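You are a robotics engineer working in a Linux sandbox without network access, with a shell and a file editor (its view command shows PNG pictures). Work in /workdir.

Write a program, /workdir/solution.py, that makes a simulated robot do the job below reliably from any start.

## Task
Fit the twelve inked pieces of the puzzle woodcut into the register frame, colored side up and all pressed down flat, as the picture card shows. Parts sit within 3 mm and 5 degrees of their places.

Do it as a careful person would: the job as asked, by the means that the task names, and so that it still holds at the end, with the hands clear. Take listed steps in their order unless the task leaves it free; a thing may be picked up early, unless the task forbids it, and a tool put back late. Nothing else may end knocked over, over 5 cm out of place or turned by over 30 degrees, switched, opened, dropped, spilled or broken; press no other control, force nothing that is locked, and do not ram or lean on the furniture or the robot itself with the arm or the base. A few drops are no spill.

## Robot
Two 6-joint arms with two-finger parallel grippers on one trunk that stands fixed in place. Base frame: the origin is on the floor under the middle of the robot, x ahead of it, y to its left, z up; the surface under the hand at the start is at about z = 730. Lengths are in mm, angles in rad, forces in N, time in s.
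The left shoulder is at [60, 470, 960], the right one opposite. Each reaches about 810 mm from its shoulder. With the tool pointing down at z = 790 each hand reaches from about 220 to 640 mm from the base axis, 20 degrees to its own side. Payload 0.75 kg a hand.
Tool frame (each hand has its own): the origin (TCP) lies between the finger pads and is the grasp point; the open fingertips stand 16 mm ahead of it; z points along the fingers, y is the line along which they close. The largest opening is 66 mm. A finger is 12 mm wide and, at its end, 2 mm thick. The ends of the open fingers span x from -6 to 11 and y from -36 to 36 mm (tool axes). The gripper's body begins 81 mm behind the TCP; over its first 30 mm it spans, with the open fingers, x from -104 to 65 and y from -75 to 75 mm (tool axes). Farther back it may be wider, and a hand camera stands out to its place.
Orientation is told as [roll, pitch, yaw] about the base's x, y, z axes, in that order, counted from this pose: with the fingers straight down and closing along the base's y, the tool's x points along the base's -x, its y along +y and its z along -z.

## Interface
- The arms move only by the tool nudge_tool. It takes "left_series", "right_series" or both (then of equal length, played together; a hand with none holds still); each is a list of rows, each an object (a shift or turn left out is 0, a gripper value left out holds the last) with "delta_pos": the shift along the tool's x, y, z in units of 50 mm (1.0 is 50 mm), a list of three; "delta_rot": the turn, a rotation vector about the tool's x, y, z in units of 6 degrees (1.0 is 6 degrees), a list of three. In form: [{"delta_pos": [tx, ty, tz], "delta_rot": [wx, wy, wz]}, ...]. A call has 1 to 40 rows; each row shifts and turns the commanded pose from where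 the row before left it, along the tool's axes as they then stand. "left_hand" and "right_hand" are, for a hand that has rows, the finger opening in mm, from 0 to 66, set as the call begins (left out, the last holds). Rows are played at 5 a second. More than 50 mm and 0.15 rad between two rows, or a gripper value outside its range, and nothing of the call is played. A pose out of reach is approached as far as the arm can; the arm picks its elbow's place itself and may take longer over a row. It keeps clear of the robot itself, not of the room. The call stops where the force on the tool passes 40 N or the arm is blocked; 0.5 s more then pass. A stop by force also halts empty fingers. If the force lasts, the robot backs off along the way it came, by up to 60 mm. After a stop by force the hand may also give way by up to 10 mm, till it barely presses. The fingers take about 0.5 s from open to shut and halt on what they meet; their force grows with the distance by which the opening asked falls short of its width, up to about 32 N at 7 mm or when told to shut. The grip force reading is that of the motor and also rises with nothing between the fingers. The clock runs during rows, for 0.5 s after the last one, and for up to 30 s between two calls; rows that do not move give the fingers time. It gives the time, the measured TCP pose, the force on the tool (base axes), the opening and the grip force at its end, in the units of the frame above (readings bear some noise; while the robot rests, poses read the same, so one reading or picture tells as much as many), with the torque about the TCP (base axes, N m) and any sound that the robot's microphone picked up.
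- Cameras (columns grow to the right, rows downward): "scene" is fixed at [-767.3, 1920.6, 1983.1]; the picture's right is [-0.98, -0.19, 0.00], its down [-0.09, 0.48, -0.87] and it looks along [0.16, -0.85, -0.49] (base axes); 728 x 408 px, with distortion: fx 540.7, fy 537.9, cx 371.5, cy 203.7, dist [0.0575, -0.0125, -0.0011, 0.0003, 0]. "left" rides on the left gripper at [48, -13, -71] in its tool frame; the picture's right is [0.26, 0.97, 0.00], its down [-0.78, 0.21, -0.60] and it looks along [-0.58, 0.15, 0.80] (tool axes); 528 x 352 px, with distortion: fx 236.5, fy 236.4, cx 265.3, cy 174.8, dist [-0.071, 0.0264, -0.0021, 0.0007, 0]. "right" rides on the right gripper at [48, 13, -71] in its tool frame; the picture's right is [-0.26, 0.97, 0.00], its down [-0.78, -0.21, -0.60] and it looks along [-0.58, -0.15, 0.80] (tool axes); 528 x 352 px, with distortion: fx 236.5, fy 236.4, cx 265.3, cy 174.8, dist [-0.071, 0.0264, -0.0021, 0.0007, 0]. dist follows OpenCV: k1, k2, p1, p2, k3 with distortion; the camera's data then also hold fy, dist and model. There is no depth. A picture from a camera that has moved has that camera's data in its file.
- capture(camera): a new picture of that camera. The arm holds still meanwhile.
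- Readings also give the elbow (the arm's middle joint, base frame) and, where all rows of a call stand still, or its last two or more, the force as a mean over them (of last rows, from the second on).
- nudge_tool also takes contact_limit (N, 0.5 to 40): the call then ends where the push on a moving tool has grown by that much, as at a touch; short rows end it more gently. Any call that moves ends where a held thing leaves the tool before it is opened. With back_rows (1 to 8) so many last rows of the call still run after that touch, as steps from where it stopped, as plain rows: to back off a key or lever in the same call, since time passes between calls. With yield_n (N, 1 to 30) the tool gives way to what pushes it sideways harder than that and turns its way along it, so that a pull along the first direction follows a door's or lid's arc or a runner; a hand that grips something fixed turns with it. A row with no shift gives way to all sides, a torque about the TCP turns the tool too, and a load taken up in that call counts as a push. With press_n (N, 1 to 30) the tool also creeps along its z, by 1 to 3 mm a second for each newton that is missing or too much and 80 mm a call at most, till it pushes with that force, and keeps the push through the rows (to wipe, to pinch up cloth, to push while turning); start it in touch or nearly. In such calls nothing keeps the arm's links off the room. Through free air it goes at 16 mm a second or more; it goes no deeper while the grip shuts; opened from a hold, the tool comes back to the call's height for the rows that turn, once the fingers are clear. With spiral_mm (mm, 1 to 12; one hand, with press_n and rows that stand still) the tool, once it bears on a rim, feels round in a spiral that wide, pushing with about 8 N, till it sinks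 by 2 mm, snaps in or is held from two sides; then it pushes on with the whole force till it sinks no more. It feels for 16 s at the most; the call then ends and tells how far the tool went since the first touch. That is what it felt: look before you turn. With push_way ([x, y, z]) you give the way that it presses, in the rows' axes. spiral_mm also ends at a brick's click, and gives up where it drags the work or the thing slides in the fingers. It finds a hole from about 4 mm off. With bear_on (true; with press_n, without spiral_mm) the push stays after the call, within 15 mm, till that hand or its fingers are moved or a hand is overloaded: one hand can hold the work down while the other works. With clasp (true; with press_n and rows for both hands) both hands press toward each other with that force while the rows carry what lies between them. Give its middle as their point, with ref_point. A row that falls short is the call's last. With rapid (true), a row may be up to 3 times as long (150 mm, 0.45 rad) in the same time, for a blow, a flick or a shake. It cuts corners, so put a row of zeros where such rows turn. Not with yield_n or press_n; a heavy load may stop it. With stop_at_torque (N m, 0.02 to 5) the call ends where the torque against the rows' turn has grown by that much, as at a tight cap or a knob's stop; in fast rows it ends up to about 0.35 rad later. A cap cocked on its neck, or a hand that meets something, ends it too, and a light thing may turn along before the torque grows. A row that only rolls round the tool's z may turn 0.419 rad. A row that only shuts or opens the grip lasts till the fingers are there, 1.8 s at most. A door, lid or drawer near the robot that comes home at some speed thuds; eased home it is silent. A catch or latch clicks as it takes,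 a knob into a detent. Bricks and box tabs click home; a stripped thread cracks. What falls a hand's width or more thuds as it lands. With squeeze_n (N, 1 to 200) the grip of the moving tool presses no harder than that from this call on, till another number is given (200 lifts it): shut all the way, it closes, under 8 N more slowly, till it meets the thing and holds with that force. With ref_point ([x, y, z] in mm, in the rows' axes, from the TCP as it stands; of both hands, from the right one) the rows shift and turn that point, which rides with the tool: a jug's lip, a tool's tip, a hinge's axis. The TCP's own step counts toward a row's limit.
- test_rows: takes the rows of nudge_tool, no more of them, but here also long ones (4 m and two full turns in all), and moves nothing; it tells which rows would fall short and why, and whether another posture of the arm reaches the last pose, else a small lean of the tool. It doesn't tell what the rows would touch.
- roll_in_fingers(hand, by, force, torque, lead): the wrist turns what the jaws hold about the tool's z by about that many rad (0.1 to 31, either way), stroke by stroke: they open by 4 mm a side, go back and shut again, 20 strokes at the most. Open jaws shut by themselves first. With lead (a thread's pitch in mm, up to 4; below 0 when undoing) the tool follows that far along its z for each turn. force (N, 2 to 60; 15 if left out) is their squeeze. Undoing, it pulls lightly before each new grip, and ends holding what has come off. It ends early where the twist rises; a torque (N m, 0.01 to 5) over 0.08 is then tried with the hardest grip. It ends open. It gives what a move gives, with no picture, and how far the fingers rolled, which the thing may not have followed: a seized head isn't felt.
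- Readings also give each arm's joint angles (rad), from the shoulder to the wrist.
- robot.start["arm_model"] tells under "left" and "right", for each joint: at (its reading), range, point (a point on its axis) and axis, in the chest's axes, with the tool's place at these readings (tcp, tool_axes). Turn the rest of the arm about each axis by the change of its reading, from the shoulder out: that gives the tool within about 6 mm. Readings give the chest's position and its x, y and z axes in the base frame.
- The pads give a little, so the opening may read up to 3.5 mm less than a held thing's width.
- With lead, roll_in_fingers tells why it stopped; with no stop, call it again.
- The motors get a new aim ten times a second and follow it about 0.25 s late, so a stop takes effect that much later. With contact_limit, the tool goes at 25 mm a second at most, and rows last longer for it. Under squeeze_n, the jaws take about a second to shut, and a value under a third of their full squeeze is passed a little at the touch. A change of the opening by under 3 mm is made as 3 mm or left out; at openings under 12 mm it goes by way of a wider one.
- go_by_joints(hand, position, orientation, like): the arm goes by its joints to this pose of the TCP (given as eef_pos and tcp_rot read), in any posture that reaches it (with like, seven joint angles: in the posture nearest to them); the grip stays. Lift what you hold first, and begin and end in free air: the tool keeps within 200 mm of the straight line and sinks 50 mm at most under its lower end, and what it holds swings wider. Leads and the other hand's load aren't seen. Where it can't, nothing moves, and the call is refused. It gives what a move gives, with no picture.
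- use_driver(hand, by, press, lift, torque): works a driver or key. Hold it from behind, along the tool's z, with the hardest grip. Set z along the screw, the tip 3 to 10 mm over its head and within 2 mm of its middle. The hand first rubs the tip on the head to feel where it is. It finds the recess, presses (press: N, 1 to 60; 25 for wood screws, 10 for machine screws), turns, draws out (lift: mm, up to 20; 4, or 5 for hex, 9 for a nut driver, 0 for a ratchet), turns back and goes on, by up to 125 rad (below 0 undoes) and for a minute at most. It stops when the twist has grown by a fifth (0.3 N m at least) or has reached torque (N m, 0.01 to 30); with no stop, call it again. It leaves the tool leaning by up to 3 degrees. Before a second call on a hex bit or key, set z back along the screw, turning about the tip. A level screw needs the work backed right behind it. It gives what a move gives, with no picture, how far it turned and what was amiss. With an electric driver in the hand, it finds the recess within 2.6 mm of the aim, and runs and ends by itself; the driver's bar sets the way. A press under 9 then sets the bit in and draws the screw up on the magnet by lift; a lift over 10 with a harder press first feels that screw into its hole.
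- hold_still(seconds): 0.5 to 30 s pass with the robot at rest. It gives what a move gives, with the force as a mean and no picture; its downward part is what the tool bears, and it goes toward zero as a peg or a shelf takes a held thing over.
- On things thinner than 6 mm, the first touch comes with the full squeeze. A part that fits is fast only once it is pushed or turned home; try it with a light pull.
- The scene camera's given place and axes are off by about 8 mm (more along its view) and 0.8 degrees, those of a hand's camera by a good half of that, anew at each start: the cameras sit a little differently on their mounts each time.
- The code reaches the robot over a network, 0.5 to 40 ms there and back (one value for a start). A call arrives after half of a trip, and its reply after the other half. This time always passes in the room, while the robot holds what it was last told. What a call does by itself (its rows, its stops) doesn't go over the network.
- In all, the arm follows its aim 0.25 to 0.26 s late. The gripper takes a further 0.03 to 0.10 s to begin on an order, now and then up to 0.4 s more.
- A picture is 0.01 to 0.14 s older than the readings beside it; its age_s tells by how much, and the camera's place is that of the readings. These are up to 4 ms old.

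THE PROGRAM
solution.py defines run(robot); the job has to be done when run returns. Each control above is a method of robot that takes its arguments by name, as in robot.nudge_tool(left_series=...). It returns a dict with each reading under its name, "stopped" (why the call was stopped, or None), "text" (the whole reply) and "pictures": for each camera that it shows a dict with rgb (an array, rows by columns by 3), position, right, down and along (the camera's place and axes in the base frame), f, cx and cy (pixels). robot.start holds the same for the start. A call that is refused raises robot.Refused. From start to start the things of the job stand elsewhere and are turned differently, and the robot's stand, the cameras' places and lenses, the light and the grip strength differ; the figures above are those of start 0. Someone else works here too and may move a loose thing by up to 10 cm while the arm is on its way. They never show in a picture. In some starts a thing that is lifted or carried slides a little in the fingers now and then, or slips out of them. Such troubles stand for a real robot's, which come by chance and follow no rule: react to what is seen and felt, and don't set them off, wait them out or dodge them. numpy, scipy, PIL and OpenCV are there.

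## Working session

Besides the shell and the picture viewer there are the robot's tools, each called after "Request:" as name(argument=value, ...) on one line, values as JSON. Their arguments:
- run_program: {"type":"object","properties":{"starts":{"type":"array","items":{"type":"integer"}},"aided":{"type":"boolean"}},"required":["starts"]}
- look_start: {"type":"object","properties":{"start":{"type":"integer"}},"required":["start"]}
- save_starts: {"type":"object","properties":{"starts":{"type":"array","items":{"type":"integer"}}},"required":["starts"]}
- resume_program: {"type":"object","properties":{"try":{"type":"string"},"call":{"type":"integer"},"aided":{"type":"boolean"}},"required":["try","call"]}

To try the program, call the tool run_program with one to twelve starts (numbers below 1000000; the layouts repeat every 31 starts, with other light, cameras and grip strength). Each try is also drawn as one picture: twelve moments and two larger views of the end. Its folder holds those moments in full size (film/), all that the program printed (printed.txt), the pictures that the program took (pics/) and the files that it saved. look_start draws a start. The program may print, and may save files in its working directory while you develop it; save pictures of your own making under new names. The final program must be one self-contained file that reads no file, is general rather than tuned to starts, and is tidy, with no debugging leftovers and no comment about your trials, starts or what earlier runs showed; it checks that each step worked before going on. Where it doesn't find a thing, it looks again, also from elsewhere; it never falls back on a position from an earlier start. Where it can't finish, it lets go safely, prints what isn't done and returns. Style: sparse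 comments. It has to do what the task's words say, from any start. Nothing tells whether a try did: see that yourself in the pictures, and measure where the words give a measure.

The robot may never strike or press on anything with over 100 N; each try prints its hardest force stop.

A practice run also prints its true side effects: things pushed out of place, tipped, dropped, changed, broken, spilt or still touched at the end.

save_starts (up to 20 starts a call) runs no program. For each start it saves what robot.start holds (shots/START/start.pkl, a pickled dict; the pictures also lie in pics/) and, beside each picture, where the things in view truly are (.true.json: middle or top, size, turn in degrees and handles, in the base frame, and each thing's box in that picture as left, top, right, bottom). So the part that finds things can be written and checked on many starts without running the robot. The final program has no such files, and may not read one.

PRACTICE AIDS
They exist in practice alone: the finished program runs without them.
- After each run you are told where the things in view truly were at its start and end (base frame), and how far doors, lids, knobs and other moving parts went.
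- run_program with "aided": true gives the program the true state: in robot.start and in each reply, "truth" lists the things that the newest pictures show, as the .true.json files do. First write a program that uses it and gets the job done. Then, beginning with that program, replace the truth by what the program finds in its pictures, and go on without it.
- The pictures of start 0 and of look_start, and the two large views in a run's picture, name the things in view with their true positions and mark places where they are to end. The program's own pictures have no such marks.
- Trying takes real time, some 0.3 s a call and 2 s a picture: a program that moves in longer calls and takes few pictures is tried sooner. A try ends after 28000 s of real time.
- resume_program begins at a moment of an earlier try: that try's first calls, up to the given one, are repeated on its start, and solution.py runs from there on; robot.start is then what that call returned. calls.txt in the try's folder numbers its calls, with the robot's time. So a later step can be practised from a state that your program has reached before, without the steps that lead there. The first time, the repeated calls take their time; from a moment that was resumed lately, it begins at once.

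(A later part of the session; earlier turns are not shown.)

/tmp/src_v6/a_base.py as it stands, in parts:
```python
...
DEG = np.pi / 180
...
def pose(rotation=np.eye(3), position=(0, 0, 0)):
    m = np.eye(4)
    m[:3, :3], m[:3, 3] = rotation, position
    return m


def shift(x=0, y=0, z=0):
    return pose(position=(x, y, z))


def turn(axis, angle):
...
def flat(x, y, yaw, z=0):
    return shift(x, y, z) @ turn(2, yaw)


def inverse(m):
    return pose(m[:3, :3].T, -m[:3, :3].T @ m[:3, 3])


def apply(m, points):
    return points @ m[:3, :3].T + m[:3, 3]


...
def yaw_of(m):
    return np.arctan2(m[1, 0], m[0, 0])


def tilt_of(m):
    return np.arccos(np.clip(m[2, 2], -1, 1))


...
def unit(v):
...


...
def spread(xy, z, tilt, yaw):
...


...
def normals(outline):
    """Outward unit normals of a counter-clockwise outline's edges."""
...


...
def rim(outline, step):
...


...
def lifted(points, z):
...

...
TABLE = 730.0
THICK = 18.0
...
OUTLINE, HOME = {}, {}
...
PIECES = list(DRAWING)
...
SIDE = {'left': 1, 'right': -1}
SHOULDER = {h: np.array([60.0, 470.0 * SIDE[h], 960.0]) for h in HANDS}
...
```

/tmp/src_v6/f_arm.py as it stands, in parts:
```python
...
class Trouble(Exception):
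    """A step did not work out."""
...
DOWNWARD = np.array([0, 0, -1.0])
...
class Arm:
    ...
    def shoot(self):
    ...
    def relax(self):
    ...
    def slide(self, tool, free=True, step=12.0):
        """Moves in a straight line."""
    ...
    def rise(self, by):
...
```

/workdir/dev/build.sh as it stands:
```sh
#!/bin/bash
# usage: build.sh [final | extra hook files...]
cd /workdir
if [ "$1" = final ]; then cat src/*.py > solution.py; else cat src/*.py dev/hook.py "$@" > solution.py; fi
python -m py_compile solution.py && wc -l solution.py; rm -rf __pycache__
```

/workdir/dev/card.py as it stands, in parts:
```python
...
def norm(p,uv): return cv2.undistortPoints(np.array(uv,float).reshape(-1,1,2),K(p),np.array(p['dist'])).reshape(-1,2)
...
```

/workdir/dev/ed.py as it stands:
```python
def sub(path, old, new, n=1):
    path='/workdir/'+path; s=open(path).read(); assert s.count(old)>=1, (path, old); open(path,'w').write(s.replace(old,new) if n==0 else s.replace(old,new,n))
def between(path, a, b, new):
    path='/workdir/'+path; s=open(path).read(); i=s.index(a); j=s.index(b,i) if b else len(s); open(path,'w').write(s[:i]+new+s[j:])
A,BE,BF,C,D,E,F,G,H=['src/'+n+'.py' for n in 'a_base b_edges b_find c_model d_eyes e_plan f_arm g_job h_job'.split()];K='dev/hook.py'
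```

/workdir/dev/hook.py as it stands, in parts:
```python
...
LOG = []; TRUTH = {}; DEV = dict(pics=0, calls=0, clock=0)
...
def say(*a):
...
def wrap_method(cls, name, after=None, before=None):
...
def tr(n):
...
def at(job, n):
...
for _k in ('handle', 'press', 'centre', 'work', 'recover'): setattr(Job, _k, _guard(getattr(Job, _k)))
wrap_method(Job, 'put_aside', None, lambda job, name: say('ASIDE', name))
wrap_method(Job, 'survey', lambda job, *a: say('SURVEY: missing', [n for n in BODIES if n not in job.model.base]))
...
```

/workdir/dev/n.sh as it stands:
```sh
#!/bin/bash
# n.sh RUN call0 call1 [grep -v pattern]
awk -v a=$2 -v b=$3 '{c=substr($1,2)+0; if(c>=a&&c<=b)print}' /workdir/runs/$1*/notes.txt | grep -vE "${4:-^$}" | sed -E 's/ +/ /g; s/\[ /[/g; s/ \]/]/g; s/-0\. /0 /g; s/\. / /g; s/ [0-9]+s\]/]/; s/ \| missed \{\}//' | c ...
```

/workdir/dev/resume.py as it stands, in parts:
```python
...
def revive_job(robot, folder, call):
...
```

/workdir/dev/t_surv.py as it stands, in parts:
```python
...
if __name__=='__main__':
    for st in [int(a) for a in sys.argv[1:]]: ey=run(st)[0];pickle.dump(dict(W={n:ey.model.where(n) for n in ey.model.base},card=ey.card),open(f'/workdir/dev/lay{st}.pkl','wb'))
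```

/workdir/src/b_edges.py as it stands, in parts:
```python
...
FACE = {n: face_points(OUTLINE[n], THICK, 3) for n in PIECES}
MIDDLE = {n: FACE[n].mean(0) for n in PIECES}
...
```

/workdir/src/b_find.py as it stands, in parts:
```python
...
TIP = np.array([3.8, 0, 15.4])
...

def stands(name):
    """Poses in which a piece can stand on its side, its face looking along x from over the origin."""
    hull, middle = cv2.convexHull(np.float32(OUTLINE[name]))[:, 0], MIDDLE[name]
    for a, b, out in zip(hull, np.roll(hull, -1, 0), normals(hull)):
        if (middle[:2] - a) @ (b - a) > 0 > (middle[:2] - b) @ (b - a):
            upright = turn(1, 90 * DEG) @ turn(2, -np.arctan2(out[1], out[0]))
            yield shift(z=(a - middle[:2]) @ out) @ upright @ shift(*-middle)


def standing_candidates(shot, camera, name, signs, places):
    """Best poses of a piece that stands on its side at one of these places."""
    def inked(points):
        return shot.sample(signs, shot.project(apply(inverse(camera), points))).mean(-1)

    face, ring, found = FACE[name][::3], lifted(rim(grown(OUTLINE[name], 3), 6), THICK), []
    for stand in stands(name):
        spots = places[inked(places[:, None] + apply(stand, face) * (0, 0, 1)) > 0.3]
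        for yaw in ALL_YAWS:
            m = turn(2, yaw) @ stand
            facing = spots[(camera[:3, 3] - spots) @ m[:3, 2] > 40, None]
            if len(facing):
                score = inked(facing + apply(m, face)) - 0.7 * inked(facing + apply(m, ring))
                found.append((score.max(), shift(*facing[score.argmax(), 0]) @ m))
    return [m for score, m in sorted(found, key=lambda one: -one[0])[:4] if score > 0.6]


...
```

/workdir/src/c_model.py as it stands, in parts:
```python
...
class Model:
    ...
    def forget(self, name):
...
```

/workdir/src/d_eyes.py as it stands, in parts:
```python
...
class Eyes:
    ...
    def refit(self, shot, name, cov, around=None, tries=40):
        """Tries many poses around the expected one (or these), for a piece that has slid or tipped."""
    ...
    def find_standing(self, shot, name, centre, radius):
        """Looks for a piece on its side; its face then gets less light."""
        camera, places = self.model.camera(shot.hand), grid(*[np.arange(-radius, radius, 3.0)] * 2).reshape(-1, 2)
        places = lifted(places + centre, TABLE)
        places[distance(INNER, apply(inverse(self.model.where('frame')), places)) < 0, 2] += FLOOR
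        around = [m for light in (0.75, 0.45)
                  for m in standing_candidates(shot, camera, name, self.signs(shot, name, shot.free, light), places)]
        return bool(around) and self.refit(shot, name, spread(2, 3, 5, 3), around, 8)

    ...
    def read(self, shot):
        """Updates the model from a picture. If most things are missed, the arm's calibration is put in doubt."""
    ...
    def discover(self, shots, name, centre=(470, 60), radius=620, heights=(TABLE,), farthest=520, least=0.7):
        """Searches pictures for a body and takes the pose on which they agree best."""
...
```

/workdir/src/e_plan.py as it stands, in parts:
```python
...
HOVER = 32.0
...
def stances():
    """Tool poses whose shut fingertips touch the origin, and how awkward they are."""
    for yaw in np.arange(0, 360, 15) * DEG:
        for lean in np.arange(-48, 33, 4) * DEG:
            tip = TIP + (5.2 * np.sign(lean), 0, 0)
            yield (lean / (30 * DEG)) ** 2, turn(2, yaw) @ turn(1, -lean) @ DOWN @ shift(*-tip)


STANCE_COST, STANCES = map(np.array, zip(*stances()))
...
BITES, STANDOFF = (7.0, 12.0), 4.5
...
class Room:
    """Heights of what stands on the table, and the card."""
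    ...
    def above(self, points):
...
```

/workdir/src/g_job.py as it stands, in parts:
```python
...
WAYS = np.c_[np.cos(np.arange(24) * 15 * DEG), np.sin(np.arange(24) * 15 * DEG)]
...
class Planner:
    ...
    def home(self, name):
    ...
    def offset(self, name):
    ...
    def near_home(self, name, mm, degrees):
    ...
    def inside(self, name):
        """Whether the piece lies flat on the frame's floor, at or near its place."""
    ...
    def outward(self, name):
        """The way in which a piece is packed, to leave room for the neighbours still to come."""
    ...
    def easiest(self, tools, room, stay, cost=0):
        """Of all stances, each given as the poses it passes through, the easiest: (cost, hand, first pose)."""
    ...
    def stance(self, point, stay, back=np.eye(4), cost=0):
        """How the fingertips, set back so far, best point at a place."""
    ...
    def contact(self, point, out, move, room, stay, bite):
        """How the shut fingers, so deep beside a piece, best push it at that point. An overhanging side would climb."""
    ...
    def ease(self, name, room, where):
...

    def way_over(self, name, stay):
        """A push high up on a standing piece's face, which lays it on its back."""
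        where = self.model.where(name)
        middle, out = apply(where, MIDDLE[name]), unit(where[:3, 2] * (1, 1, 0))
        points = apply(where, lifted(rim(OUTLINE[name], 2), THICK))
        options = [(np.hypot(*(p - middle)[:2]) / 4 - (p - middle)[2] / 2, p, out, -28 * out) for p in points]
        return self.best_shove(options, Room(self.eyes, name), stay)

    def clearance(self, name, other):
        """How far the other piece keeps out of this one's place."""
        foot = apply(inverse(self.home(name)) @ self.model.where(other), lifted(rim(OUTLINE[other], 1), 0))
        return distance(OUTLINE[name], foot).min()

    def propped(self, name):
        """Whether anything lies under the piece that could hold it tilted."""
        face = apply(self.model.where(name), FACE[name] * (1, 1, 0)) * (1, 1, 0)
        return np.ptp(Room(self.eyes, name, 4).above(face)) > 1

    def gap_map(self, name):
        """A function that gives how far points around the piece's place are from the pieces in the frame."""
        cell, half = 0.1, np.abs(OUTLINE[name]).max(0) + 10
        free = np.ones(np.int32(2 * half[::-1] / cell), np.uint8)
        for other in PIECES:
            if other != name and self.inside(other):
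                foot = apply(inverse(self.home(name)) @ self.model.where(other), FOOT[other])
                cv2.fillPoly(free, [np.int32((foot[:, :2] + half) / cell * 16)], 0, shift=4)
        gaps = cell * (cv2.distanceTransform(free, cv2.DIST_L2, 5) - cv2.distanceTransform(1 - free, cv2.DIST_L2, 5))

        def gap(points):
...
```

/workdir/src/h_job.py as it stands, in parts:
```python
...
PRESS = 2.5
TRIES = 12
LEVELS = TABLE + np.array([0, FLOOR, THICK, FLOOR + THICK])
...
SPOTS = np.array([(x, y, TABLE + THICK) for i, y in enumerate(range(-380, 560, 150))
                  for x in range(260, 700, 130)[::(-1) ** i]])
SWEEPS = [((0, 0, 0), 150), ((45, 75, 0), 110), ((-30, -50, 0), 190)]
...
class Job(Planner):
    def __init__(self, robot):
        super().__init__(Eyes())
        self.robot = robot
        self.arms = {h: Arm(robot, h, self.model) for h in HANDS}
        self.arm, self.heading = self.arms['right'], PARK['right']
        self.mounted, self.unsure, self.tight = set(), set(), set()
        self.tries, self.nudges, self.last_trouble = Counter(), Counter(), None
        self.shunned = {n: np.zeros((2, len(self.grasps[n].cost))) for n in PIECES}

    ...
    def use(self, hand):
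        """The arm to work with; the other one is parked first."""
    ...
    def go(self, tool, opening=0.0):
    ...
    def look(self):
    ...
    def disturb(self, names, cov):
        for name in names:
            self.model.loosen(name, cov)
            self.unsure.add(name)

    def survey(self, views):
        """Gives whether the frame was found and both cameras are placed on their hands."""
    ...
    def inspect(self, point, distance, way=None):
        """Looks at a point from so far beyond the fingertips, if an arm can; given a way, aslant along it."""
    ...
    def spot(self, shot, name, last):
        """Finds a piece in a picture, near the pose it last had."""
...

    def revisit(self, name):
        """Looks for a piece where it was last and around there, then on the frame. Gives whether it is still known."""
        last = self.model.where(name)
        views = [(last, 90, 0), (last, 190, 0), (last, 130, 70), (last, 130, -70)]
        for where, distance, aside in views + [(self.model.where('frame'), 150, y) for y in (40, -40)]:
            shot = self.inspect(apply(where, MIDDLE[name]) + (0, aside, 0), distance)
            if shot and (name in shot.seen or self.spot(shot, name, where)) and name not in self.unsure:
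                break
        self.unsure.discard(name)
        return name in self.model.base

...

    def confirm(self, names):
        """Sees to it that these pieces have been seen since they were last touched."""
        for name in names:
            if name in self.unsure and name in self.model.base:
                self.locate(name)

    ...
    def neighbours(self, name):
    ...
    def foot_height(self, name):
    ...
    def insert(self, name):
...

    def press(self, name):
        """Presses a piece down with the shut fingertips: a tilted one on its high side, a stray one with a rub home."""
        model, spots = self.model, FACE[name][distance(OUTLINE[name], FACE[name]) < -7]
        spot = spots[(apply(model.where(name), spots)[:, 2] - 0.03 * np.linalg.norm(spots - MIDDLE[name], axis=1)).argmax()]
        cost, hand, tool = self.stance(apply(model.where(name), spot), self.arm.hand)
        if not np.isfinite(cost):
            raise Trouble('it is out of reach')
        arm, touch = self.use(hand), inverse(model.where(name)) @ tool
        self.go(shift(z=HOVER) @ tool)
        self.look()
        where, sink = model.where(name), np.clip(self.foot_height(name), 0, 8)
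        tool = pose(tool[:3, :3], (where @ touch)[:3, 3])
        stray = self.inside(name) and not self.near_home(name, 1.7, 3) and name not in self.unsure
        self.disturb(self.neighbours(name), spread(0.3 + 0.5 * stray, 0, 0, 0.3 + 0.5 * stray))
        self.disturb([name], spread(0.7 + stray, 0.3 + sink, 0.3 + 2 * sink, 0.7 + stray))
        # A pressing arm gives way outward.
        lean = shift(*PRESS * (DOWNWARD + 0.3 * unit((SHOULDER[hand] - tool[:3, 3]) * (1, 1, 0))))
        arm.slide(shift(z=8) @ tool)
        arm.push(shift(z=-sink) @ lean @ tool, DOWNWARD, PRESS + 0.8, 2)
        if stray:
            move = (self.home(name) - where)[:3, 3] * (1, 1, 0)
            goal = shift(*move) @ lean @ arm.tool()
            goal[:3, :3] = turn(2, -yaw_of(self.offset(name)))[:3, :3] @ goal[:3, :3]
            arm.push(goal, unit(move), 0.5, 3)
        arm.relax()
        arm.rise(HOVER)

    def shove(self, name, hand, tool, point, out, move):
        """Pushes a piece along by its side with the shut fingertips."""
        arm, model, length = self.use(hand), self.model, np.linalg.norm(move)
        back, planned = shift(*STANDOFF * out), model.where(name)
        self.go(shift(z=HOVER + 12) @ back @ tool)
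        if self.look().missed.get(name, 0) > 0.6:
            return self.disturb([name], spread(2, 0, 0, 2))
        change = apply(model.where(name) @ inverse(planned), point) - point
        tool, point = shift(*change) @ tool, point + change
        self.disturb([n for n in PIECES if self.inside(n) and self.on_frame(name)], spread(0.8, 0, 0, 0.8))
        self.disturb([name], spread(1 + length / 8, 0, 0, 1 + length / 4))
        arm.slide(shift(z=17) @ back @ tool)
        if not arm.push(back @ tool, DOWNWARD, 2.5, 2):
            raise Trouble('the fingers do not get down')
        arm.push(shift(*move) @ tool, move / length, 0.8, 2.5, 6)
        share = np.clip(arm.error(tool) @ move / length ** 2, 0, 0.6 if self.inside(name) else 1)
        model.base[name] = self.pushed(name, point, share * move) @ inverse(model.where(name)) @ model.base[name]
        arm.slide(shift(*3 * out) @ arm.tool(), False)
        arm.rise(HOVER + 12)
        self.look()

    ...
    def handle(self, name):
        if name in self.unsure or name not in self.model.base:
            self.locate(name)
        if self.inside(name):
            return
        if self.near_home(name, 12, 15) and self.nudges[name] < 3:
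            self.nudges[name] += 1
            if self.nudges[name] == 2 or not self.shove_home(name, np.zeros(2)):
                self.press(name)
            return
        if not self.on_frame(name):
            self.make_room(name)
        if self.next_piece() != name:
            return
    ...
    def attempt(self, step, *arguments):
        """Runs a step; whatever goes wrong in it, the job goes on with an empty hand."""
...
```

```bash
cd /workdir && python - <<'EOF'
import sys; sys.path.insert(0,'/workdir/dev')
from ed import *
between(BF,"def stands(name):","def standing_candidates",'''def stands(name):
    """Poses in which a piece stands on its side or leans steeply, its face toward x and over the origin."""
    hull, middle = cv2.convexHull(np.float32(OUTLINE[name]))[:, 0], MIDDLE[name]
    for a, b, out in zip(hull, np.roll(hull, -1, 0), normals(hull)):
        if (middle[:2] - a) @ (b - a) > 0 > (middle[:2] - b) @ (b - a):
            for tilt in (90, 70, 50):
                m = turn(1, tilt * DEG) @ turn(2, -np.arctan2(out[1], out[0])) @ shift(*-a)
                yield shift(*-apply(m, middle)[:2]) @ m


''')
sub(D,"self.refit(shot, name, spread(2, 3, 5, 3), around, 8)","self.refit(shot, name, spread(2, 2, 6, 3), around, 8)")
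between(G,"    def way_over(self","    def clearance(",'''    def way_over(self, name, stay):
        """A push high up on a standing piece's face, which lays it on its back."""
        where = self.model.where(name)
        points, out = apply(where, lifted(rim(OUTLINE[name], 2), THICK)), unit(where[:3, 2] * (1, 1, 0))
        point = points[(points[:, 2] - np.abs(np.cross(points - apply(where, MIDDLE[name]), out)[:, 2]) / 2).argmax()]
        cost, hand, tool = self.contact(point, out, -28 * out, Room(self.eyes, name), stay, 4.5)
        return (hand, tool, point, out, -28 * out) if np.isfinite(cost) else None

    def way_back(self, name, stay):
        """Where to bear on a piece's face, and how to draw it toward free table within reach: (hand, pose, move)."""
        room, where = Room(self.eyes, name, 0), self.model.where(name)

        def badness(move):
            there = flat(*(where[:3, 3] + move)[:2], yaw_of(where), TABLE)
            blocked = np.mean(room.above(apply(there, FACE[name])) < THICK - 3)
            far = min(np.linalg.norm(there[:3, 3] - shoulder) for shoulder in SHOULDER.values())
            return min(self.ease(name, room, there), 30) + 200 * blocked + far / 10

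        move = min(lifted(np.r_[20 * WAYS, 40 * WAYS], 0), key=badness)
        spots = apply(where, FACE[name][distance(OUTLINE[name], FACE[name]) < -5])
        tools = [shift(*spot) @ STANCES for spot in spots[::len(spots) // 25 + 1]]
        cost, hand, tool = min((self.easiest(np.array([t, shift(*move) @ t]), room, stay) for t in tools),
                               key=lambda option: option[0])
        if not np.isfinite(cost):
            raise Trouble('it is out of reach')
        return hand, tool, move

''')
sub(E,"np.arange(-48, 33, 4)","np.arange(-44, 49, 4)")
between(H,"    def revisit(self","    def confirm(",'''    def revisit(self, name, last):
        """Looks for a piece around its last pose and on the frame, then aslant from all sides in case it stands."""
        frame = self.model.where('frame')
        views = [(last, 90, 0), (last, 190, 0), (last, 130, 70), (last, 130, -70), (frame, 150, 40), (frame, 150, -40)]
        for where, distance, aside in views:
            shot = self.inspect(apply(where, MIDDLE[name]) + (0, aside, 0), distance)
            if shot and (name in shot.seen or self.spot(shot, name, where)) and name not in self.unsure:
                return True
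        for way in WAYS[self.tries[name] % 4::4]:
            if name not in self.model.base and (shot := self.inspect(apply(last, MIDDLE[name]), 100, way)):
                self.eyes.find_standing(shot, name, last[:2, 3], 120) or self.spot(shot, name, last)
        self.unsure.discard(name)
        return name in self.model.base

    def locate(self, name):
        """Finds a piece again, if need be by sweeping the table, each time from other places."""
        model = self.model
        if name in model.base:
            self.last_pose[name] = model.where(name)
        if name in self.last_pose and self.revisit(name, self.last_pose[name]):
            return
        aside, distance = SWEEPS[self.tries[name] * len(SWEEPS) // TRIES % len(SWEEPS)]
        for point in SPOTS[::-SIDE[self.arm.hand]] + aside:
            shot = self.inspect(point, distance)
            for missing in PIECES:
                if shot and missing not in model.base and self.eyes.discover([shot], missing, heights=LEVELS):
                    self.unsure.add(missing)
            if name in model.base and self.revisit(name, model.where(name)):
                return
        self.tries[name] += TRIES // len(SWEEPS)
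        raise Trouble('it is not to be seen')

''')
sub(H,"        self.tries, self.nudges, self.last_trouble = Counter(), Counter(), None","        self.tries, self.nudges, self.last_pose, self.last_trouble = Counter(), Counter(), {}, None")
between(H,"    def press(self, name):","    def shove(self",'''    def bear_on(self, name, hand, tool, doubt, sink=0):
        """Sets the shut fingertips on a piece's face, where that pose has them, and presses.

        Gives the push as a shift of the hand. It draws inward too, as a pressing arm gives way outward.
        """
        arm, touch = self.use(hand), inverse(self.model.where(name)) @ tool
        self.go(shift(z=HOVER) @ tool)
        self.look()
        tool = pose(tool[:3, :3], (self.model.where(name) @ touch)[:3, 3])
        self.disturb([name], doubt)
        push = shift(*PRESS * (DOWNWARD + 0.3 * unit((SHOULDER[hand] - tool[:3, 3]) * (1, 1, 0))))
        arm.slide(shift(z=8) @ tool)
        arm.push(shift(z=-sink) @ push @ tool, DOWNWARD, PRESS + 0.8, 2)
        return push

    def press(self, name):
        """Presses a piece down: a tilted one on its high side, a stray one with a rub home."""
        model, spots = self.model, FACE[name][distance(OUTLINE[name], FACE[name]) < -7]
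        points = apply(model.where(name), spots)
        point = points[(points[:, 2] - 0.03 * np.linalg.norm(spots - MIDDLE[name], axis=1)).argmax()]
        cost, hand, tool = self.stance(point, self.arm.hand)
        if not np.isfinite(cost):
            raise Trouble('it is out of reach')
        sink = np.clip(self.foot_height(name), 0, 8)
        push = self.bear_on(name, hand, tool, spread(0.7, 0.3 + sink, 0.3 + 2 * sink, 0.7), sink)
        self.disturb(self.neighbours(name), spread(0.3, 0, 0, 0.3))
        if self.inside(name) and not self.near_home(name, 1.7, 3):
            self.disturb(self.neighbours(name), spread(0.7, 0, 0, 0.7))
            self.disturb([name], spread(1.5, 0, 0, 1.5))
            move = (self.home(name) - model.where(name))[:3, 3] * (1, 1, 0)
            goal = shift(*move) @ push @ self.arm.tool()
            goal[:3, :3] = turn(2, -yaw_of(self.offset(name)))[:3, :3] @ goal[:3, :3]
            self.arm.push(goal, unit(move), 0.5, 3)
        self.arm.relax()
        self.arm.rise(HOVER)

    def drag(self, name, hand, tool, move):
        push = self.bear_on(name, hand, tool, spread(8, 0, 0, 15))
        self.arm.slide(shift(*move) @ push @ self.arm.tool(), False, 6)
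        self.model.base[name] = shift(*move) @ self.model.base[name]
        self.arm.relax()
        self.arm.rise(HOVER)

''')
sub(H,"""        if self.near_home(name, 12, 15) and self.nudges[name] < 3:""","""        if tilt_of(self.model.where(name)) > 42 * DEG and (shove := self.way_over(name, self.arm.hand)):
            return self.shove(name, *shove)
        if self.near_home(name, 12, 15) and self.nudges[name] < 3:""")
sub(H,"""            self.unsure.add(name)
            raise Trouble('there is no way to take it')
""","""            self.unsure.add(name)
            return self.drag(name, *self.way_back(name, self.arm.hand))
""")
sub(K,"wrap_method(Job, 'put_aside'","wrap_method(Job, 'drag', None, lambda job, name, hand, tool, move: say('DRAG', name, hand, move, at(job, name), 'tip', apply(tool, TIP), 'z', tool[:3, 2] * 10))\nwrap_method(Job, 'put_aside'")
EOF
cat > dev/x_go.py <<'EOF'
def run(robot):
    folder, call, name = eval(open('/workdir/dev/res.txt').read())
    job = revive_job(robot, folder, call)
    job.unsure.add(name)
    for _ in range(8):
        job.attempt(job.handle, name); job.tries[name] += 1
        if job.inside(name) and name not in job.unsure: break
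    print(name, at(job, name))
    pickle.dump(LOG, open('log.pkl', 'wb'))
EOF
echo "'030_start508', 77, 'blue'" > dev/res.txt; sed -i "s#eval(open('/workdir/dev/res.txt').read())#RES#" dev/x_go.py; echo "RES = '030_start508', 77, 'blue'" > /tmp/res.py
dev/build.sh dev/resume.py /tmp/res.py dev/x_go.py; dev/n.sh 030_start411 130 138
```

```text
2287 solution.py
[131 p48] travel right err [0.5 1.1 1.] q [0.69, 1.02, 0.91, -0.09, 0.58, -2.82]
[132 p49] look right seen frame pink brown red
[132 p49] place brown at [614 -33.9 730 0 0 -163.4] true [613 -30 739.] yaw -163.0 tilt 0
[133 p49] slide by [0.1 -0.9 -30.9] err [0.7 -0.1 0.5] F [-6.1, -5.3, 1.9]
[134 p49] slide C by [-0.7 0.1 -14.5] err [-0.6 0.7 0.3] F [-7.5, -5.5, 2.7]
[135 p49] grip 0 -> 0.0 20.7
[135 p49] TROUBLE the grip is wrong
[136 p49] slide by [0 0 44.3] err [0.8 0.8 2.3] F [8.7, 6.9, -2.5]
[137 p49] travel right err [1.6 0.1 1.3] q [0.69, 0.85, 1.06, -0.1, 0.66, -2.79]
[138 p50] look right seen frame pink red | missed {'brown': 0.8}
[138 p50] SPOT brown True at [652.5 -35.3 730 0 0 146.6] true [652 -31 739.] yaw 147.0 tilt 0
[138 p50] located brown at [652.5 -35.3 730 0 0 146.6] true [652 -31 739.] yaw 147.0 tilt 0
[138 p50] PLAN brown None
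[138 p50] TROUBLE there is no way to take it
```

Request:
resume_program(try="030_start508", call=77, aided=true)

```text
start 508: the program ran to its end; ended at 300 s after 129 calls; force stops 0; side effects: none; picture: runs/033_start508/film.png
truly, at the start (base frame, mm): grey woodcut piece middle [479.0, 239.0, 739.0], turned -78.0 degrees; blue woodcut piece middle [531.0, 342.0, 739.0], turned 134.0 degrees; teal woodcut piece middle [304.0, 70.0, 739.0], turned 35.0 degrees; green woodcut piece middle [402.0, -80.0, 739.0], turned 165.0 degrees; brown woodcut piece middle [295.0, -121.0, 739.0], turned -58.0 degrees; yellow woodcut piece middle [307.0, 259.0, 739.0], turned -27.0 degrees; white woodcut piece middle [294.0, -215.0, 739.0], turned -15.0 degrees; pink woodcut piece middle [501.0, -140.0, 739.0], turned 24.0 degrees; red woodcut piece middle [417.0, 334.0, 739.0], turned 18.0 degrees; black woodcut piece middle [555.0, 10.0, 739.0], turned 50.0 degrees; purple woodcut piece middle [494.0, 434.0, 739.0], turned -32.0 degrees; orange woodcut piece middle [587.0, 162.0, 739.0], turned 93.0 degrees; picture card middle [772.0, 117.0, 863.0], turned -96.0 degrees
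truly, at the end (base frame, mm): grey woodcut piece middle [381.0, 153.0, 748.0], turned -90.0 degrees; blue woodcut piece middle [638.0, 235.0, 742.0], turned 56.0 degrees; teal woodcut piece middle [304.0, 70.0, 739.0], turned 35.0 degrees; green woodcut piece middle [402.0, -80.0, 739.0], turned 165.0 degrees; brown woodcut piece middle [295.0, -121.0, 739.0], turned -58.0 degrees; yellow woodcut piece middle [307.0, 259.0, 739.0], turned -27.0 degrees; white woodcut piece middle [294.0, -215.0, 739.0], turned -15.0 degrees; pink woodcut piece middle [501.0, -140.0, 739.0], turned 24.0 degrees; red woodcut piece middle [417.0, 334.0, 739.0], turned 18.0 degrees; black woodcut piece middle [555.0, 10.0, 739.0], turned 50.0 degrees; purple woodcut piece middle [494.0, 434.0, 739.0], turned -32.0 degrees; orange woodcut piece middle [587.0, 162.0, 739.0], turned 93.0 degrees; picture card middle [772.0, 117.0, 863.0], turned -96.0 degrees
blue at [642.3 233.5 742.8 -84.1 -42.6  44.8]
```

```bash
cd /workdir; dev/n.sh 033_start508 12 50 'look|refit|find_tipped|SPOT|travel'
```

```text
[15 p8] find_standing blue True
[15 p8] located blue at [492.1 243.7 742.6 -81.1 -50.7 52.7] true [487 244 742.] yaw 67.0 tilt 90
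[15 p8] SHOVE blue left [25.6 -11.3 0.] at [492.1 243.7 742.6 -81.1 -50.7 52.7]
[18 p9] slide by [-0.1 0.9 -27.] err [0.2 -1 -0.9] F [1.4, -0.3, 2.4]
[19 p9] slide C by [-0.2 1 -16.1] err [0.4 -0.7 0.9] F [0.8, -0.1, 0.7]
[20 p9] slide C by [29.3 -12.4 -0.9] err [0.3 -0.4 0.3] F [-5.2, 1.2, 1.5]
[21 p9] slide C by [-2.7 1.2 0.] err [1.2 -0.7 2.] F [5.6, -2.7, -4.3]
[22 p9] slide by [0 0 44.] err [0.7 0.7 1.9] F [1.1, -0.4, -3.8]
[23 p10] shoved blue by [25.6 -11.3 0.] at [517.8 232.4 742.6 -81.1 -50.7 52.7] unsure TIPPED blue 90
[37 p17] find_standing blue True
[37 p17] located blue at [500.1 299.7 742.2 -79.4 -53.1 52.6] true [495 300 742.] yaw 68.0 tilt 90
[37 p17] SHOVE blue left [25.9 -10.6 0.] at [500.1 299.7 742.2 -79.4 -53.1 52.6]
[40 p18] slide by [-0.6 0.8 -27.] err [-0.1 -0.4 0.9] F [0.7, -0.6, 2.5]
[41 p18] slide C by [0.1 0.4 -17.9] err [-0.5 -0.3 0.1] F [-3.6, 1.0, 2.6]
[42 p18] slide C by [30.6 -12 -0.1] err [0.2 0.7 0.3] F [-4.7, 0.5, 2.4]
[43 p18] slide C by [-2.8 1.1 0.] err [0.4 -0.3 0.8] F [5.1, -0.8, -2.8]
[44 p18] slide by [0 0 44.] err [0.2 -0.6 -0.1] F [0.2, -0.6, -3.8]
[45 p19] shoved blue by [25.9 -10.4 0.] at [526 289.3 742.2 -79.3 -53.3 52.8] unsure TIPPED blue 90
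```

```bash
cd /workdir; cat > dev/x_stand.py <<'EOF'
def run(robot):
    job = revive_job(robot, '030_start508', 77)
    m = job.model; last = m.where('blue'); m.forget('blue')
    shot = job.inspect(apply(last, MIDDLE['blue']), 90, WAYS[0])
    job.eyes.find_standing(shot, 'blue', last[:2, 3], 110)
    hand, tool, point, out, move = job.way_over('blue', job.arm.hand)
    print(hand, point, out, apply(tool, TIP), tool[:3, 2], tool[:3, 1])
    arm = job.use(hand); back = shift(*STANDOFF * out)
    tool = shift(z=DZ) @ tool
    job.go(shift(z=HOVER + 12) @ back @ tool); job.look()
    arm.slide(shift(z=17) @ back @ tool); arm.push(back @ tool, DOWNWARD, 2.5, 2)
    for s, z in PATH:
        arm.slide(shift(*(-s * out + (0, 0, z))) @ tool, False); job.arm.shoot(); print(s, apply(arm.tool(), TIP), tr('blue'))
    arm.rise(40); job.look(); print(tr('blue'))
EOF
echo "DZ, PATH = -2, [(0, 0), (10, 6), (28, 6)]" > /tmp/res.py; dev/build.sh dev/resume.py /tmp/res.py dev/x_stand.py
```

```text
2292 solution.py
```

Request:
resume_program(try="030_start508", call=77, aided=true)

```text
start 508: the program ran to its end; ended at 125 s after 15 calls; force stops 0; side effects: none; picture: runs/034_start508/film.png
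truly, at the start (base frame, mm): grey woodcut piece middle [479.0, 239.0, 739.0], turned -78.0 degrees; blue woodcut piece middle [531.0, 342.0, 739.0], turned 134.0 degrees; teal woodcut piece middle [304.0, 70.0, 739.0], turned 35.0 degrees; green woodcut piece middle [402.0, -80.0, 739.0], turned 165.0 degrees; brown woodcut piece middle [295.0, -121.0, 739.0], turned -58.0 degrees; yellow woodcut piece middle [307.0, 259.0, 739.0], turned -27.0 degrees; white woodcut piece middle [294.0, -215.0, 739.0], turned -15.0 degrees; pink woodcut piece middle [501.0, -140.0, 739.0], turned 24.0 degrees; red woodcut piece middle [417.0, 334.0, 739.0], turned 18.0 degrees; black woodcut piece middle [555.0, 10.0, 739.0], turned 50.0 degrees; purple woodcut piece middle [494.0, 434.0, 739.0], turned -32.0 degrees; orange woodcut piece middle [587.0, 162.0, 739.0], turned 93.0 degrees; picture card middle [772.0, 117.0, 863.0], turned -96.0 degrees
truly, at the end (base frame, mm): grey woodcut piece middle [381.0, 153.0, 748.0], turned -90.0 degrees; blue woodcut piece middle [511.0, 237.0, 739.0], turned 72.0 degrees; teal woodcut piece middle [304.0, 70.0, 739.0], turned 35.0 degrees; green woodcut piece middle [402.0, -80.0, 739.0], turned 165.0 degrees; brown woodcut piece middle [295.0, -121.0, 739.0], turned -58.0 degrees; yellow woodcut piece middle [307.0, 259.0, 739.0], turned -27.0 degrees; white woodcut piece middle [294.0, -215.0, 739.0], turned -15.0 degrees; pink woodcut piece middle [501.0, -140.0, 739.0], turned 24.0 degrees; red woodcut piece middle [417.0, 334.0, 739.0], turned 18.0 degrees; black woodcut piece middle [555.0, 10.0, 739.0], turned 50.0 degrees; purple woodcut piece middle [494.0, 434.0, 739.0], turned -32.0 degrees; orange woodcut piece middle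 [587.0, 162.0, 739.0], turned 93.0 degrees; picture card middle [772.0, 117.0, 863.0], turned -96.0 degrees; scrap tray middle [350.0, 610.0, 745.0], turned -90.0 degrees
left [ 475.9  250.2  753.1] [-0.9  0.4 -0. ] [ 474.   244.6  751.1] [-0.  -0.5 -0.9] [-1.  0.  0.]
0 [ 473.4  244.7  749.1] true [ 489.  243.  742.] yaw 70.0 tilt 90
10 [ 482.1  240.2  753.4] true [ 495.  241.  743.] yaw 74.0 tilt 76
28 [ 499.   233.8  754.4] true [ 511.  237.  739.] yaw 72.0 tilt 0
true [ 511.  237.  739.] yaw 72.0 tilt 0
```

```bash
cd /workdir; ls; wc -l src/*; cat dev/build.sh; cat src/a_base*
```

```text
dev
pics
runs
shots
solution.py
src
start0
   217 src/a_base.py
   157 src/b_edges.py
   189 src/b_find.py
   152 src/c_model.py
   277 src/d_eyes.py
   159 src/e_plan.py
   206 src/f_arm.py
   284 src/g_job.py
   516 src/h_job.py
  2157 total
#!/bin/bash
# usage: build.sh [final | extra hook files...]
cd /workdir
if [ "$1" = final ]; then cat src/*.py > solution.py; else cat src/*.py dev/hook.py "$@" > solution.py; fi
python -m py_compile solution.py && wc -l solution.py; rm -rf __pycache__
"""Fits the twelve pieces of the puzzle woodcut into the register frame.

The hand cameras find the frame and the pieces by their edges, and the same
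pictures calibrate the arms. Lengths are in mm, angles in rad.
"""
from collections import Counter
from contextlib import suppress
from itertools import product

import cv2
import numpy as np
from scipy.ndimage import minimum_filter1d
from scipy.spatial.transform import Rotation

DEG = np.pi / 180


# ---------------------------------------------------------------- poses

def pose(rotation=np.eye(3), position=(0, 0, 0)):
    m = np.eye(4)
    m[:3, :3], m[:3, 3] = rotation, position
    return m


def shift(x=0, y=0, z=0):
    return pose(position=(x, y, z))


def turn(axis, angle):
    m = np.eye(4)
    i, j = (axis + 1) % 3, (axis + 2) % 3
    m[i, i] = m[j, j] = np.cos(angle)
    m[j, i] = np.sin(angle)
    m[i, j] = -m[j, i]
    return m


def flat(x, y, yaw, z=0):
    return shift(x, y, z) @ turn(2, yaw)


def inverse(m):
    return pose(m[:3, :3].T, -m[:3, :3].T @ m[:3, 3])


def apply(m, points):
    return points @ m[:3, :3].T + m[:3, 3]


def motion(v):
    return pose(cv2.Rodrigues(np.array(v[3:], float))[0], v[:3])


def twist(m):
    return np.r_[m[:3, 3], Rotation.from_matrix(m[:3, :3]).as_rotvec()]


def adjoint(m):
    a = np.zeros((6, 6))
    a[:3, :3] = a[3:, 3:] = m[:3, :3]
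    a[:3, 3:] = np.cross(m[:3, 3], m[:3, :3].T).T
    return a


def yaw_of(m):
    return np.arctan2(m[1, 0], m[0, 0])


def tilt_of(m):
    return np.arccos(np.clip(m[2, 2], -1, 1))


def wrap(angle):
    return (angle + np.pi) % (2 * np.pi) - np.pi


def unit(v):
    return v / np.linalg.norm(v)


def angle_between(a, b):
    return np.arctan2(a[0] * b[1] - a[1] * b[0], a[0] * b[0] + a[1] * b[1])


def spread(xy, z, tilt, yaw):
    return np.diag(np.square([xy, xy, z, tilt * DEG, tilt * DEG, yaw * DEG]))


# ---------------------------------------------------------------- outlines

def normals(outline):
    """Outward unit normals of a counter-clockwise outline's edges."""
    t = np.roll(outline, -1, 0) - outline
    return np.c_[t[:, 1], -t[:, 0]] / np.linalg.norm(t, axis=1)[:, None]


def grown(outline, by):
    n = normals(outline)
    m = np.roll(n, 1, 0)
    return outline + by * (n + m) / (1 + (n * m).sum(1))[:, None]


def distance(outline, points):
    """Signed distance of points from an outline, negative inside."""
    t = np.roll(outline, -1, 0) - outline
    d = points[..., None, :2] - outline
    s = np.clip((d * t).sum(-1) / (t * t).sum(-1), 0, 1)
    gap = np.sqrt(np.square(d - s[..., None] * t).sum(-1).min(-1))
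    spans = (d[..., 1] < 0) != (d[..., 1] < t[:, 1])
    left = (t[:, 0] * d[..., 1] - t[:, 1] * d[..., 0]) * t[:, 1] > 0
    return np.where((spans & left).sum(-1) % 2, -gap, gap)


def rim(outline, step):
    return np.concatenate([
        np.linspace(a, b, int(np.linalg.norm(b - a) / step) + 1, endpoint=False)
        for a, b in zip(outline, np.roll(outline, -1, 0))])


def grid(xs, ys):
    return np.stack(np.meshgrid(xs, ys), -1)


def lifted(points, z):
    return np.concatenate([points, np.full(points.shape[:-1] + (1,), float(z))], -1)


def rectangle(a, b):
    return np.array([[-a, -b], [a, -b], [a, b], [-a, b]], float)


# ---------------------------------------------------------------- the puzzle

TABLE = 730.0
THICK = 18.0
RAIL = 17.8
FLOOR = 9.0
INNER = rectangle(90.4, 67.9)
OUTER = rectangle(110.0, 87.5)

# The block as the picture card shows it: x to the right, y up, 180 x 135.
DRAWING = {
    'grey': [(0, 0), (56, 0), (52, 20), (32, 34), (0, 38)],
    'blue': [(56, 0), (130, 0), (124, 24), (102, 18), (80, 24), (52, 20)],
    'teal': [(130, 0), (180, 0), (180, 50), (138, 50), (124, 24)],
    'green': [(0, 38), (32, 34), (52, 20), (80, 24), (68, 50), (50, 66), (18, 66), (0, 72)],
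    'brown': [(80, 24), (102, 18), (124, 24), (138, 50), (68, 50)],
    'yellow': [(126, 50), (180, 50), (180, 80), (170, 93), (153, 99), (136, 93), (126, 80)],
    'white': [(84, 50), (126, 50), (126, 104), (102, 114), (84, 88)],
    'pink': [(50, 66), (68, 50), (84, 50), (84, 88), (68, 104), (46, 110)],
    'red': [(18, 66), (50, 66), (46, 110), (34, 122), (22, 110)],
    'black': [(0, 72), (18, 66), (22, 110), (34, 122), (34, 135), (0, 135)],
    'purple': [(34, 135), (34, 122), (46, 110), (68, 104), (84, 88), (102, 114), (108, 135)],
    'orange': [(108, 135), (102, 114), (126, 104), (126, 80), (136, 93), (153, 99), (170, 93),
               (180, 80), (180, 135)],
}
OUTLINE, HOME = {}, {}
for _name, _corners in DRAWING.items():
    _cut = grown(np.array(_corners, float), -0.4)
    _middle = (_cut.min(0) + _cut.max(0)) / 2
    OUTLINE[_name], HOME[_name] = _cut - _middle, _middle - (90, 67.5)
PIECES = list(DRAWING)


def borders(name):
    """For each neighbour, outward normal times length of the shared border."""
    points = rim(np.array(DRAWING[name], float), 1)
    steps, out = np.roll(points, -1, 0) - points, normals(points)
    facing = {n: distance(np.array(DRAWING[n], float), points + steps / 2 + out) < 0 for n in PIECES if n != name}
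    return {n: np.linalg.norm(steps[f], axis=1) @ out[f] for n, f in facing.items() if f.sum() > 3}


BORDERS = {n: borders(n) for n in PIECES}


# ---------------------------------------------------------------- the arms

HANDS = ('left', 'right')
SIDE = {'left': 1, 'right': -1}
SHOULDER = {h: np.array([60.0, 470.0 * SIDE[h], 960.0]) for h in HANDS}
SIGNS = {'left': np.array([-1, 1, 1, -1, 1, -1]), 'right': np.ones(6)}
AXES = (2, 1, 1, 2, 1, 2)
LINKS = ((0, 0, 0), (60, 0, 300), (0, 0, 300), (0, 0, 0), (0, 0, 0), (0, 0, 199.8))
LOWEST = np.array([-3.054, -1.815, 0.035, -3.054, -1.833, -3.054])
HIGHEST = np.array([3.054, 1.222, 3.107, 3.054, 2.199, 3.054])
DOWN = pose(np.diag([-1.0, 1.0, -1.0]))


def forward(hand, q, with_axes=False):
    m = pose(position=SHOULDER[hand])
    screws = []
    for axis, link, angle, sign in zip(AXES, LINKS, q, SIGNS[hand]):
        if with_axes:
            screws.append(sign * np.r_[np.cross(m[:3, 3], m[:3, axis]), m[:3, axis]])
        m = m @ turn(axis, sign * angle) @ shift(*link)
    return (m, np.array(screws).T) if with_axes else m


def backward(hand, m):
    """Joint angles for a tool pose (or a stack of them), elbow up; NaN out of reach."""
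    w = m[..., :3, 3] - m[..., :3, 2] * LINKS[5][2] - SHOULDER[hand]
    upper, fore, crook = np.hypot(60, 300), 300, np.arctan2(60, 300)
    c = ((w * w).sum(-1) - upper ** 2 - fore ** 2) / (2 * upper * fore)
    bend = np.arccos(np.where(np.abs(c) <= 1, c, np.nan))
    q1 = np.arctan2(w[..., 1], w[..., 0])
    q2 = (np.arctan2(np.hypot(w[..., 0], w[..., 1]), w[..., 2]) - crook
          - np.arctan2(fore * np.sin(bend), upper + fore * np.cos(bend)))
    q3 = bend + crook
    c1, s1, c2, s2 = np.cos(q1), np.sin(q1), np.cos(q2 + q3), np.sin(q2 + q3)
    forearm = np.stack([np.stack([c1 * c2, s1 * c2, -s2], -1),
                        np.stack([-s1, c1, 0 * c1], -1),
                        np.stack([c1 * s2, s1 * s2, c2], -1)], -2)
    r = forearm @ m[..., :3, :3]
    wrist = (np.arctan2(r[..., 1, 2], r[..., 0, 2]), np.arccos(np.clip(r[..., 2, 2], -1, 1)),
             np.arctan2(r[..., 2, 1], -r[..., 2, 0]))
    return np.stack((q1, q2, q3) + wrist, -1) * SIGNS[hand]
```

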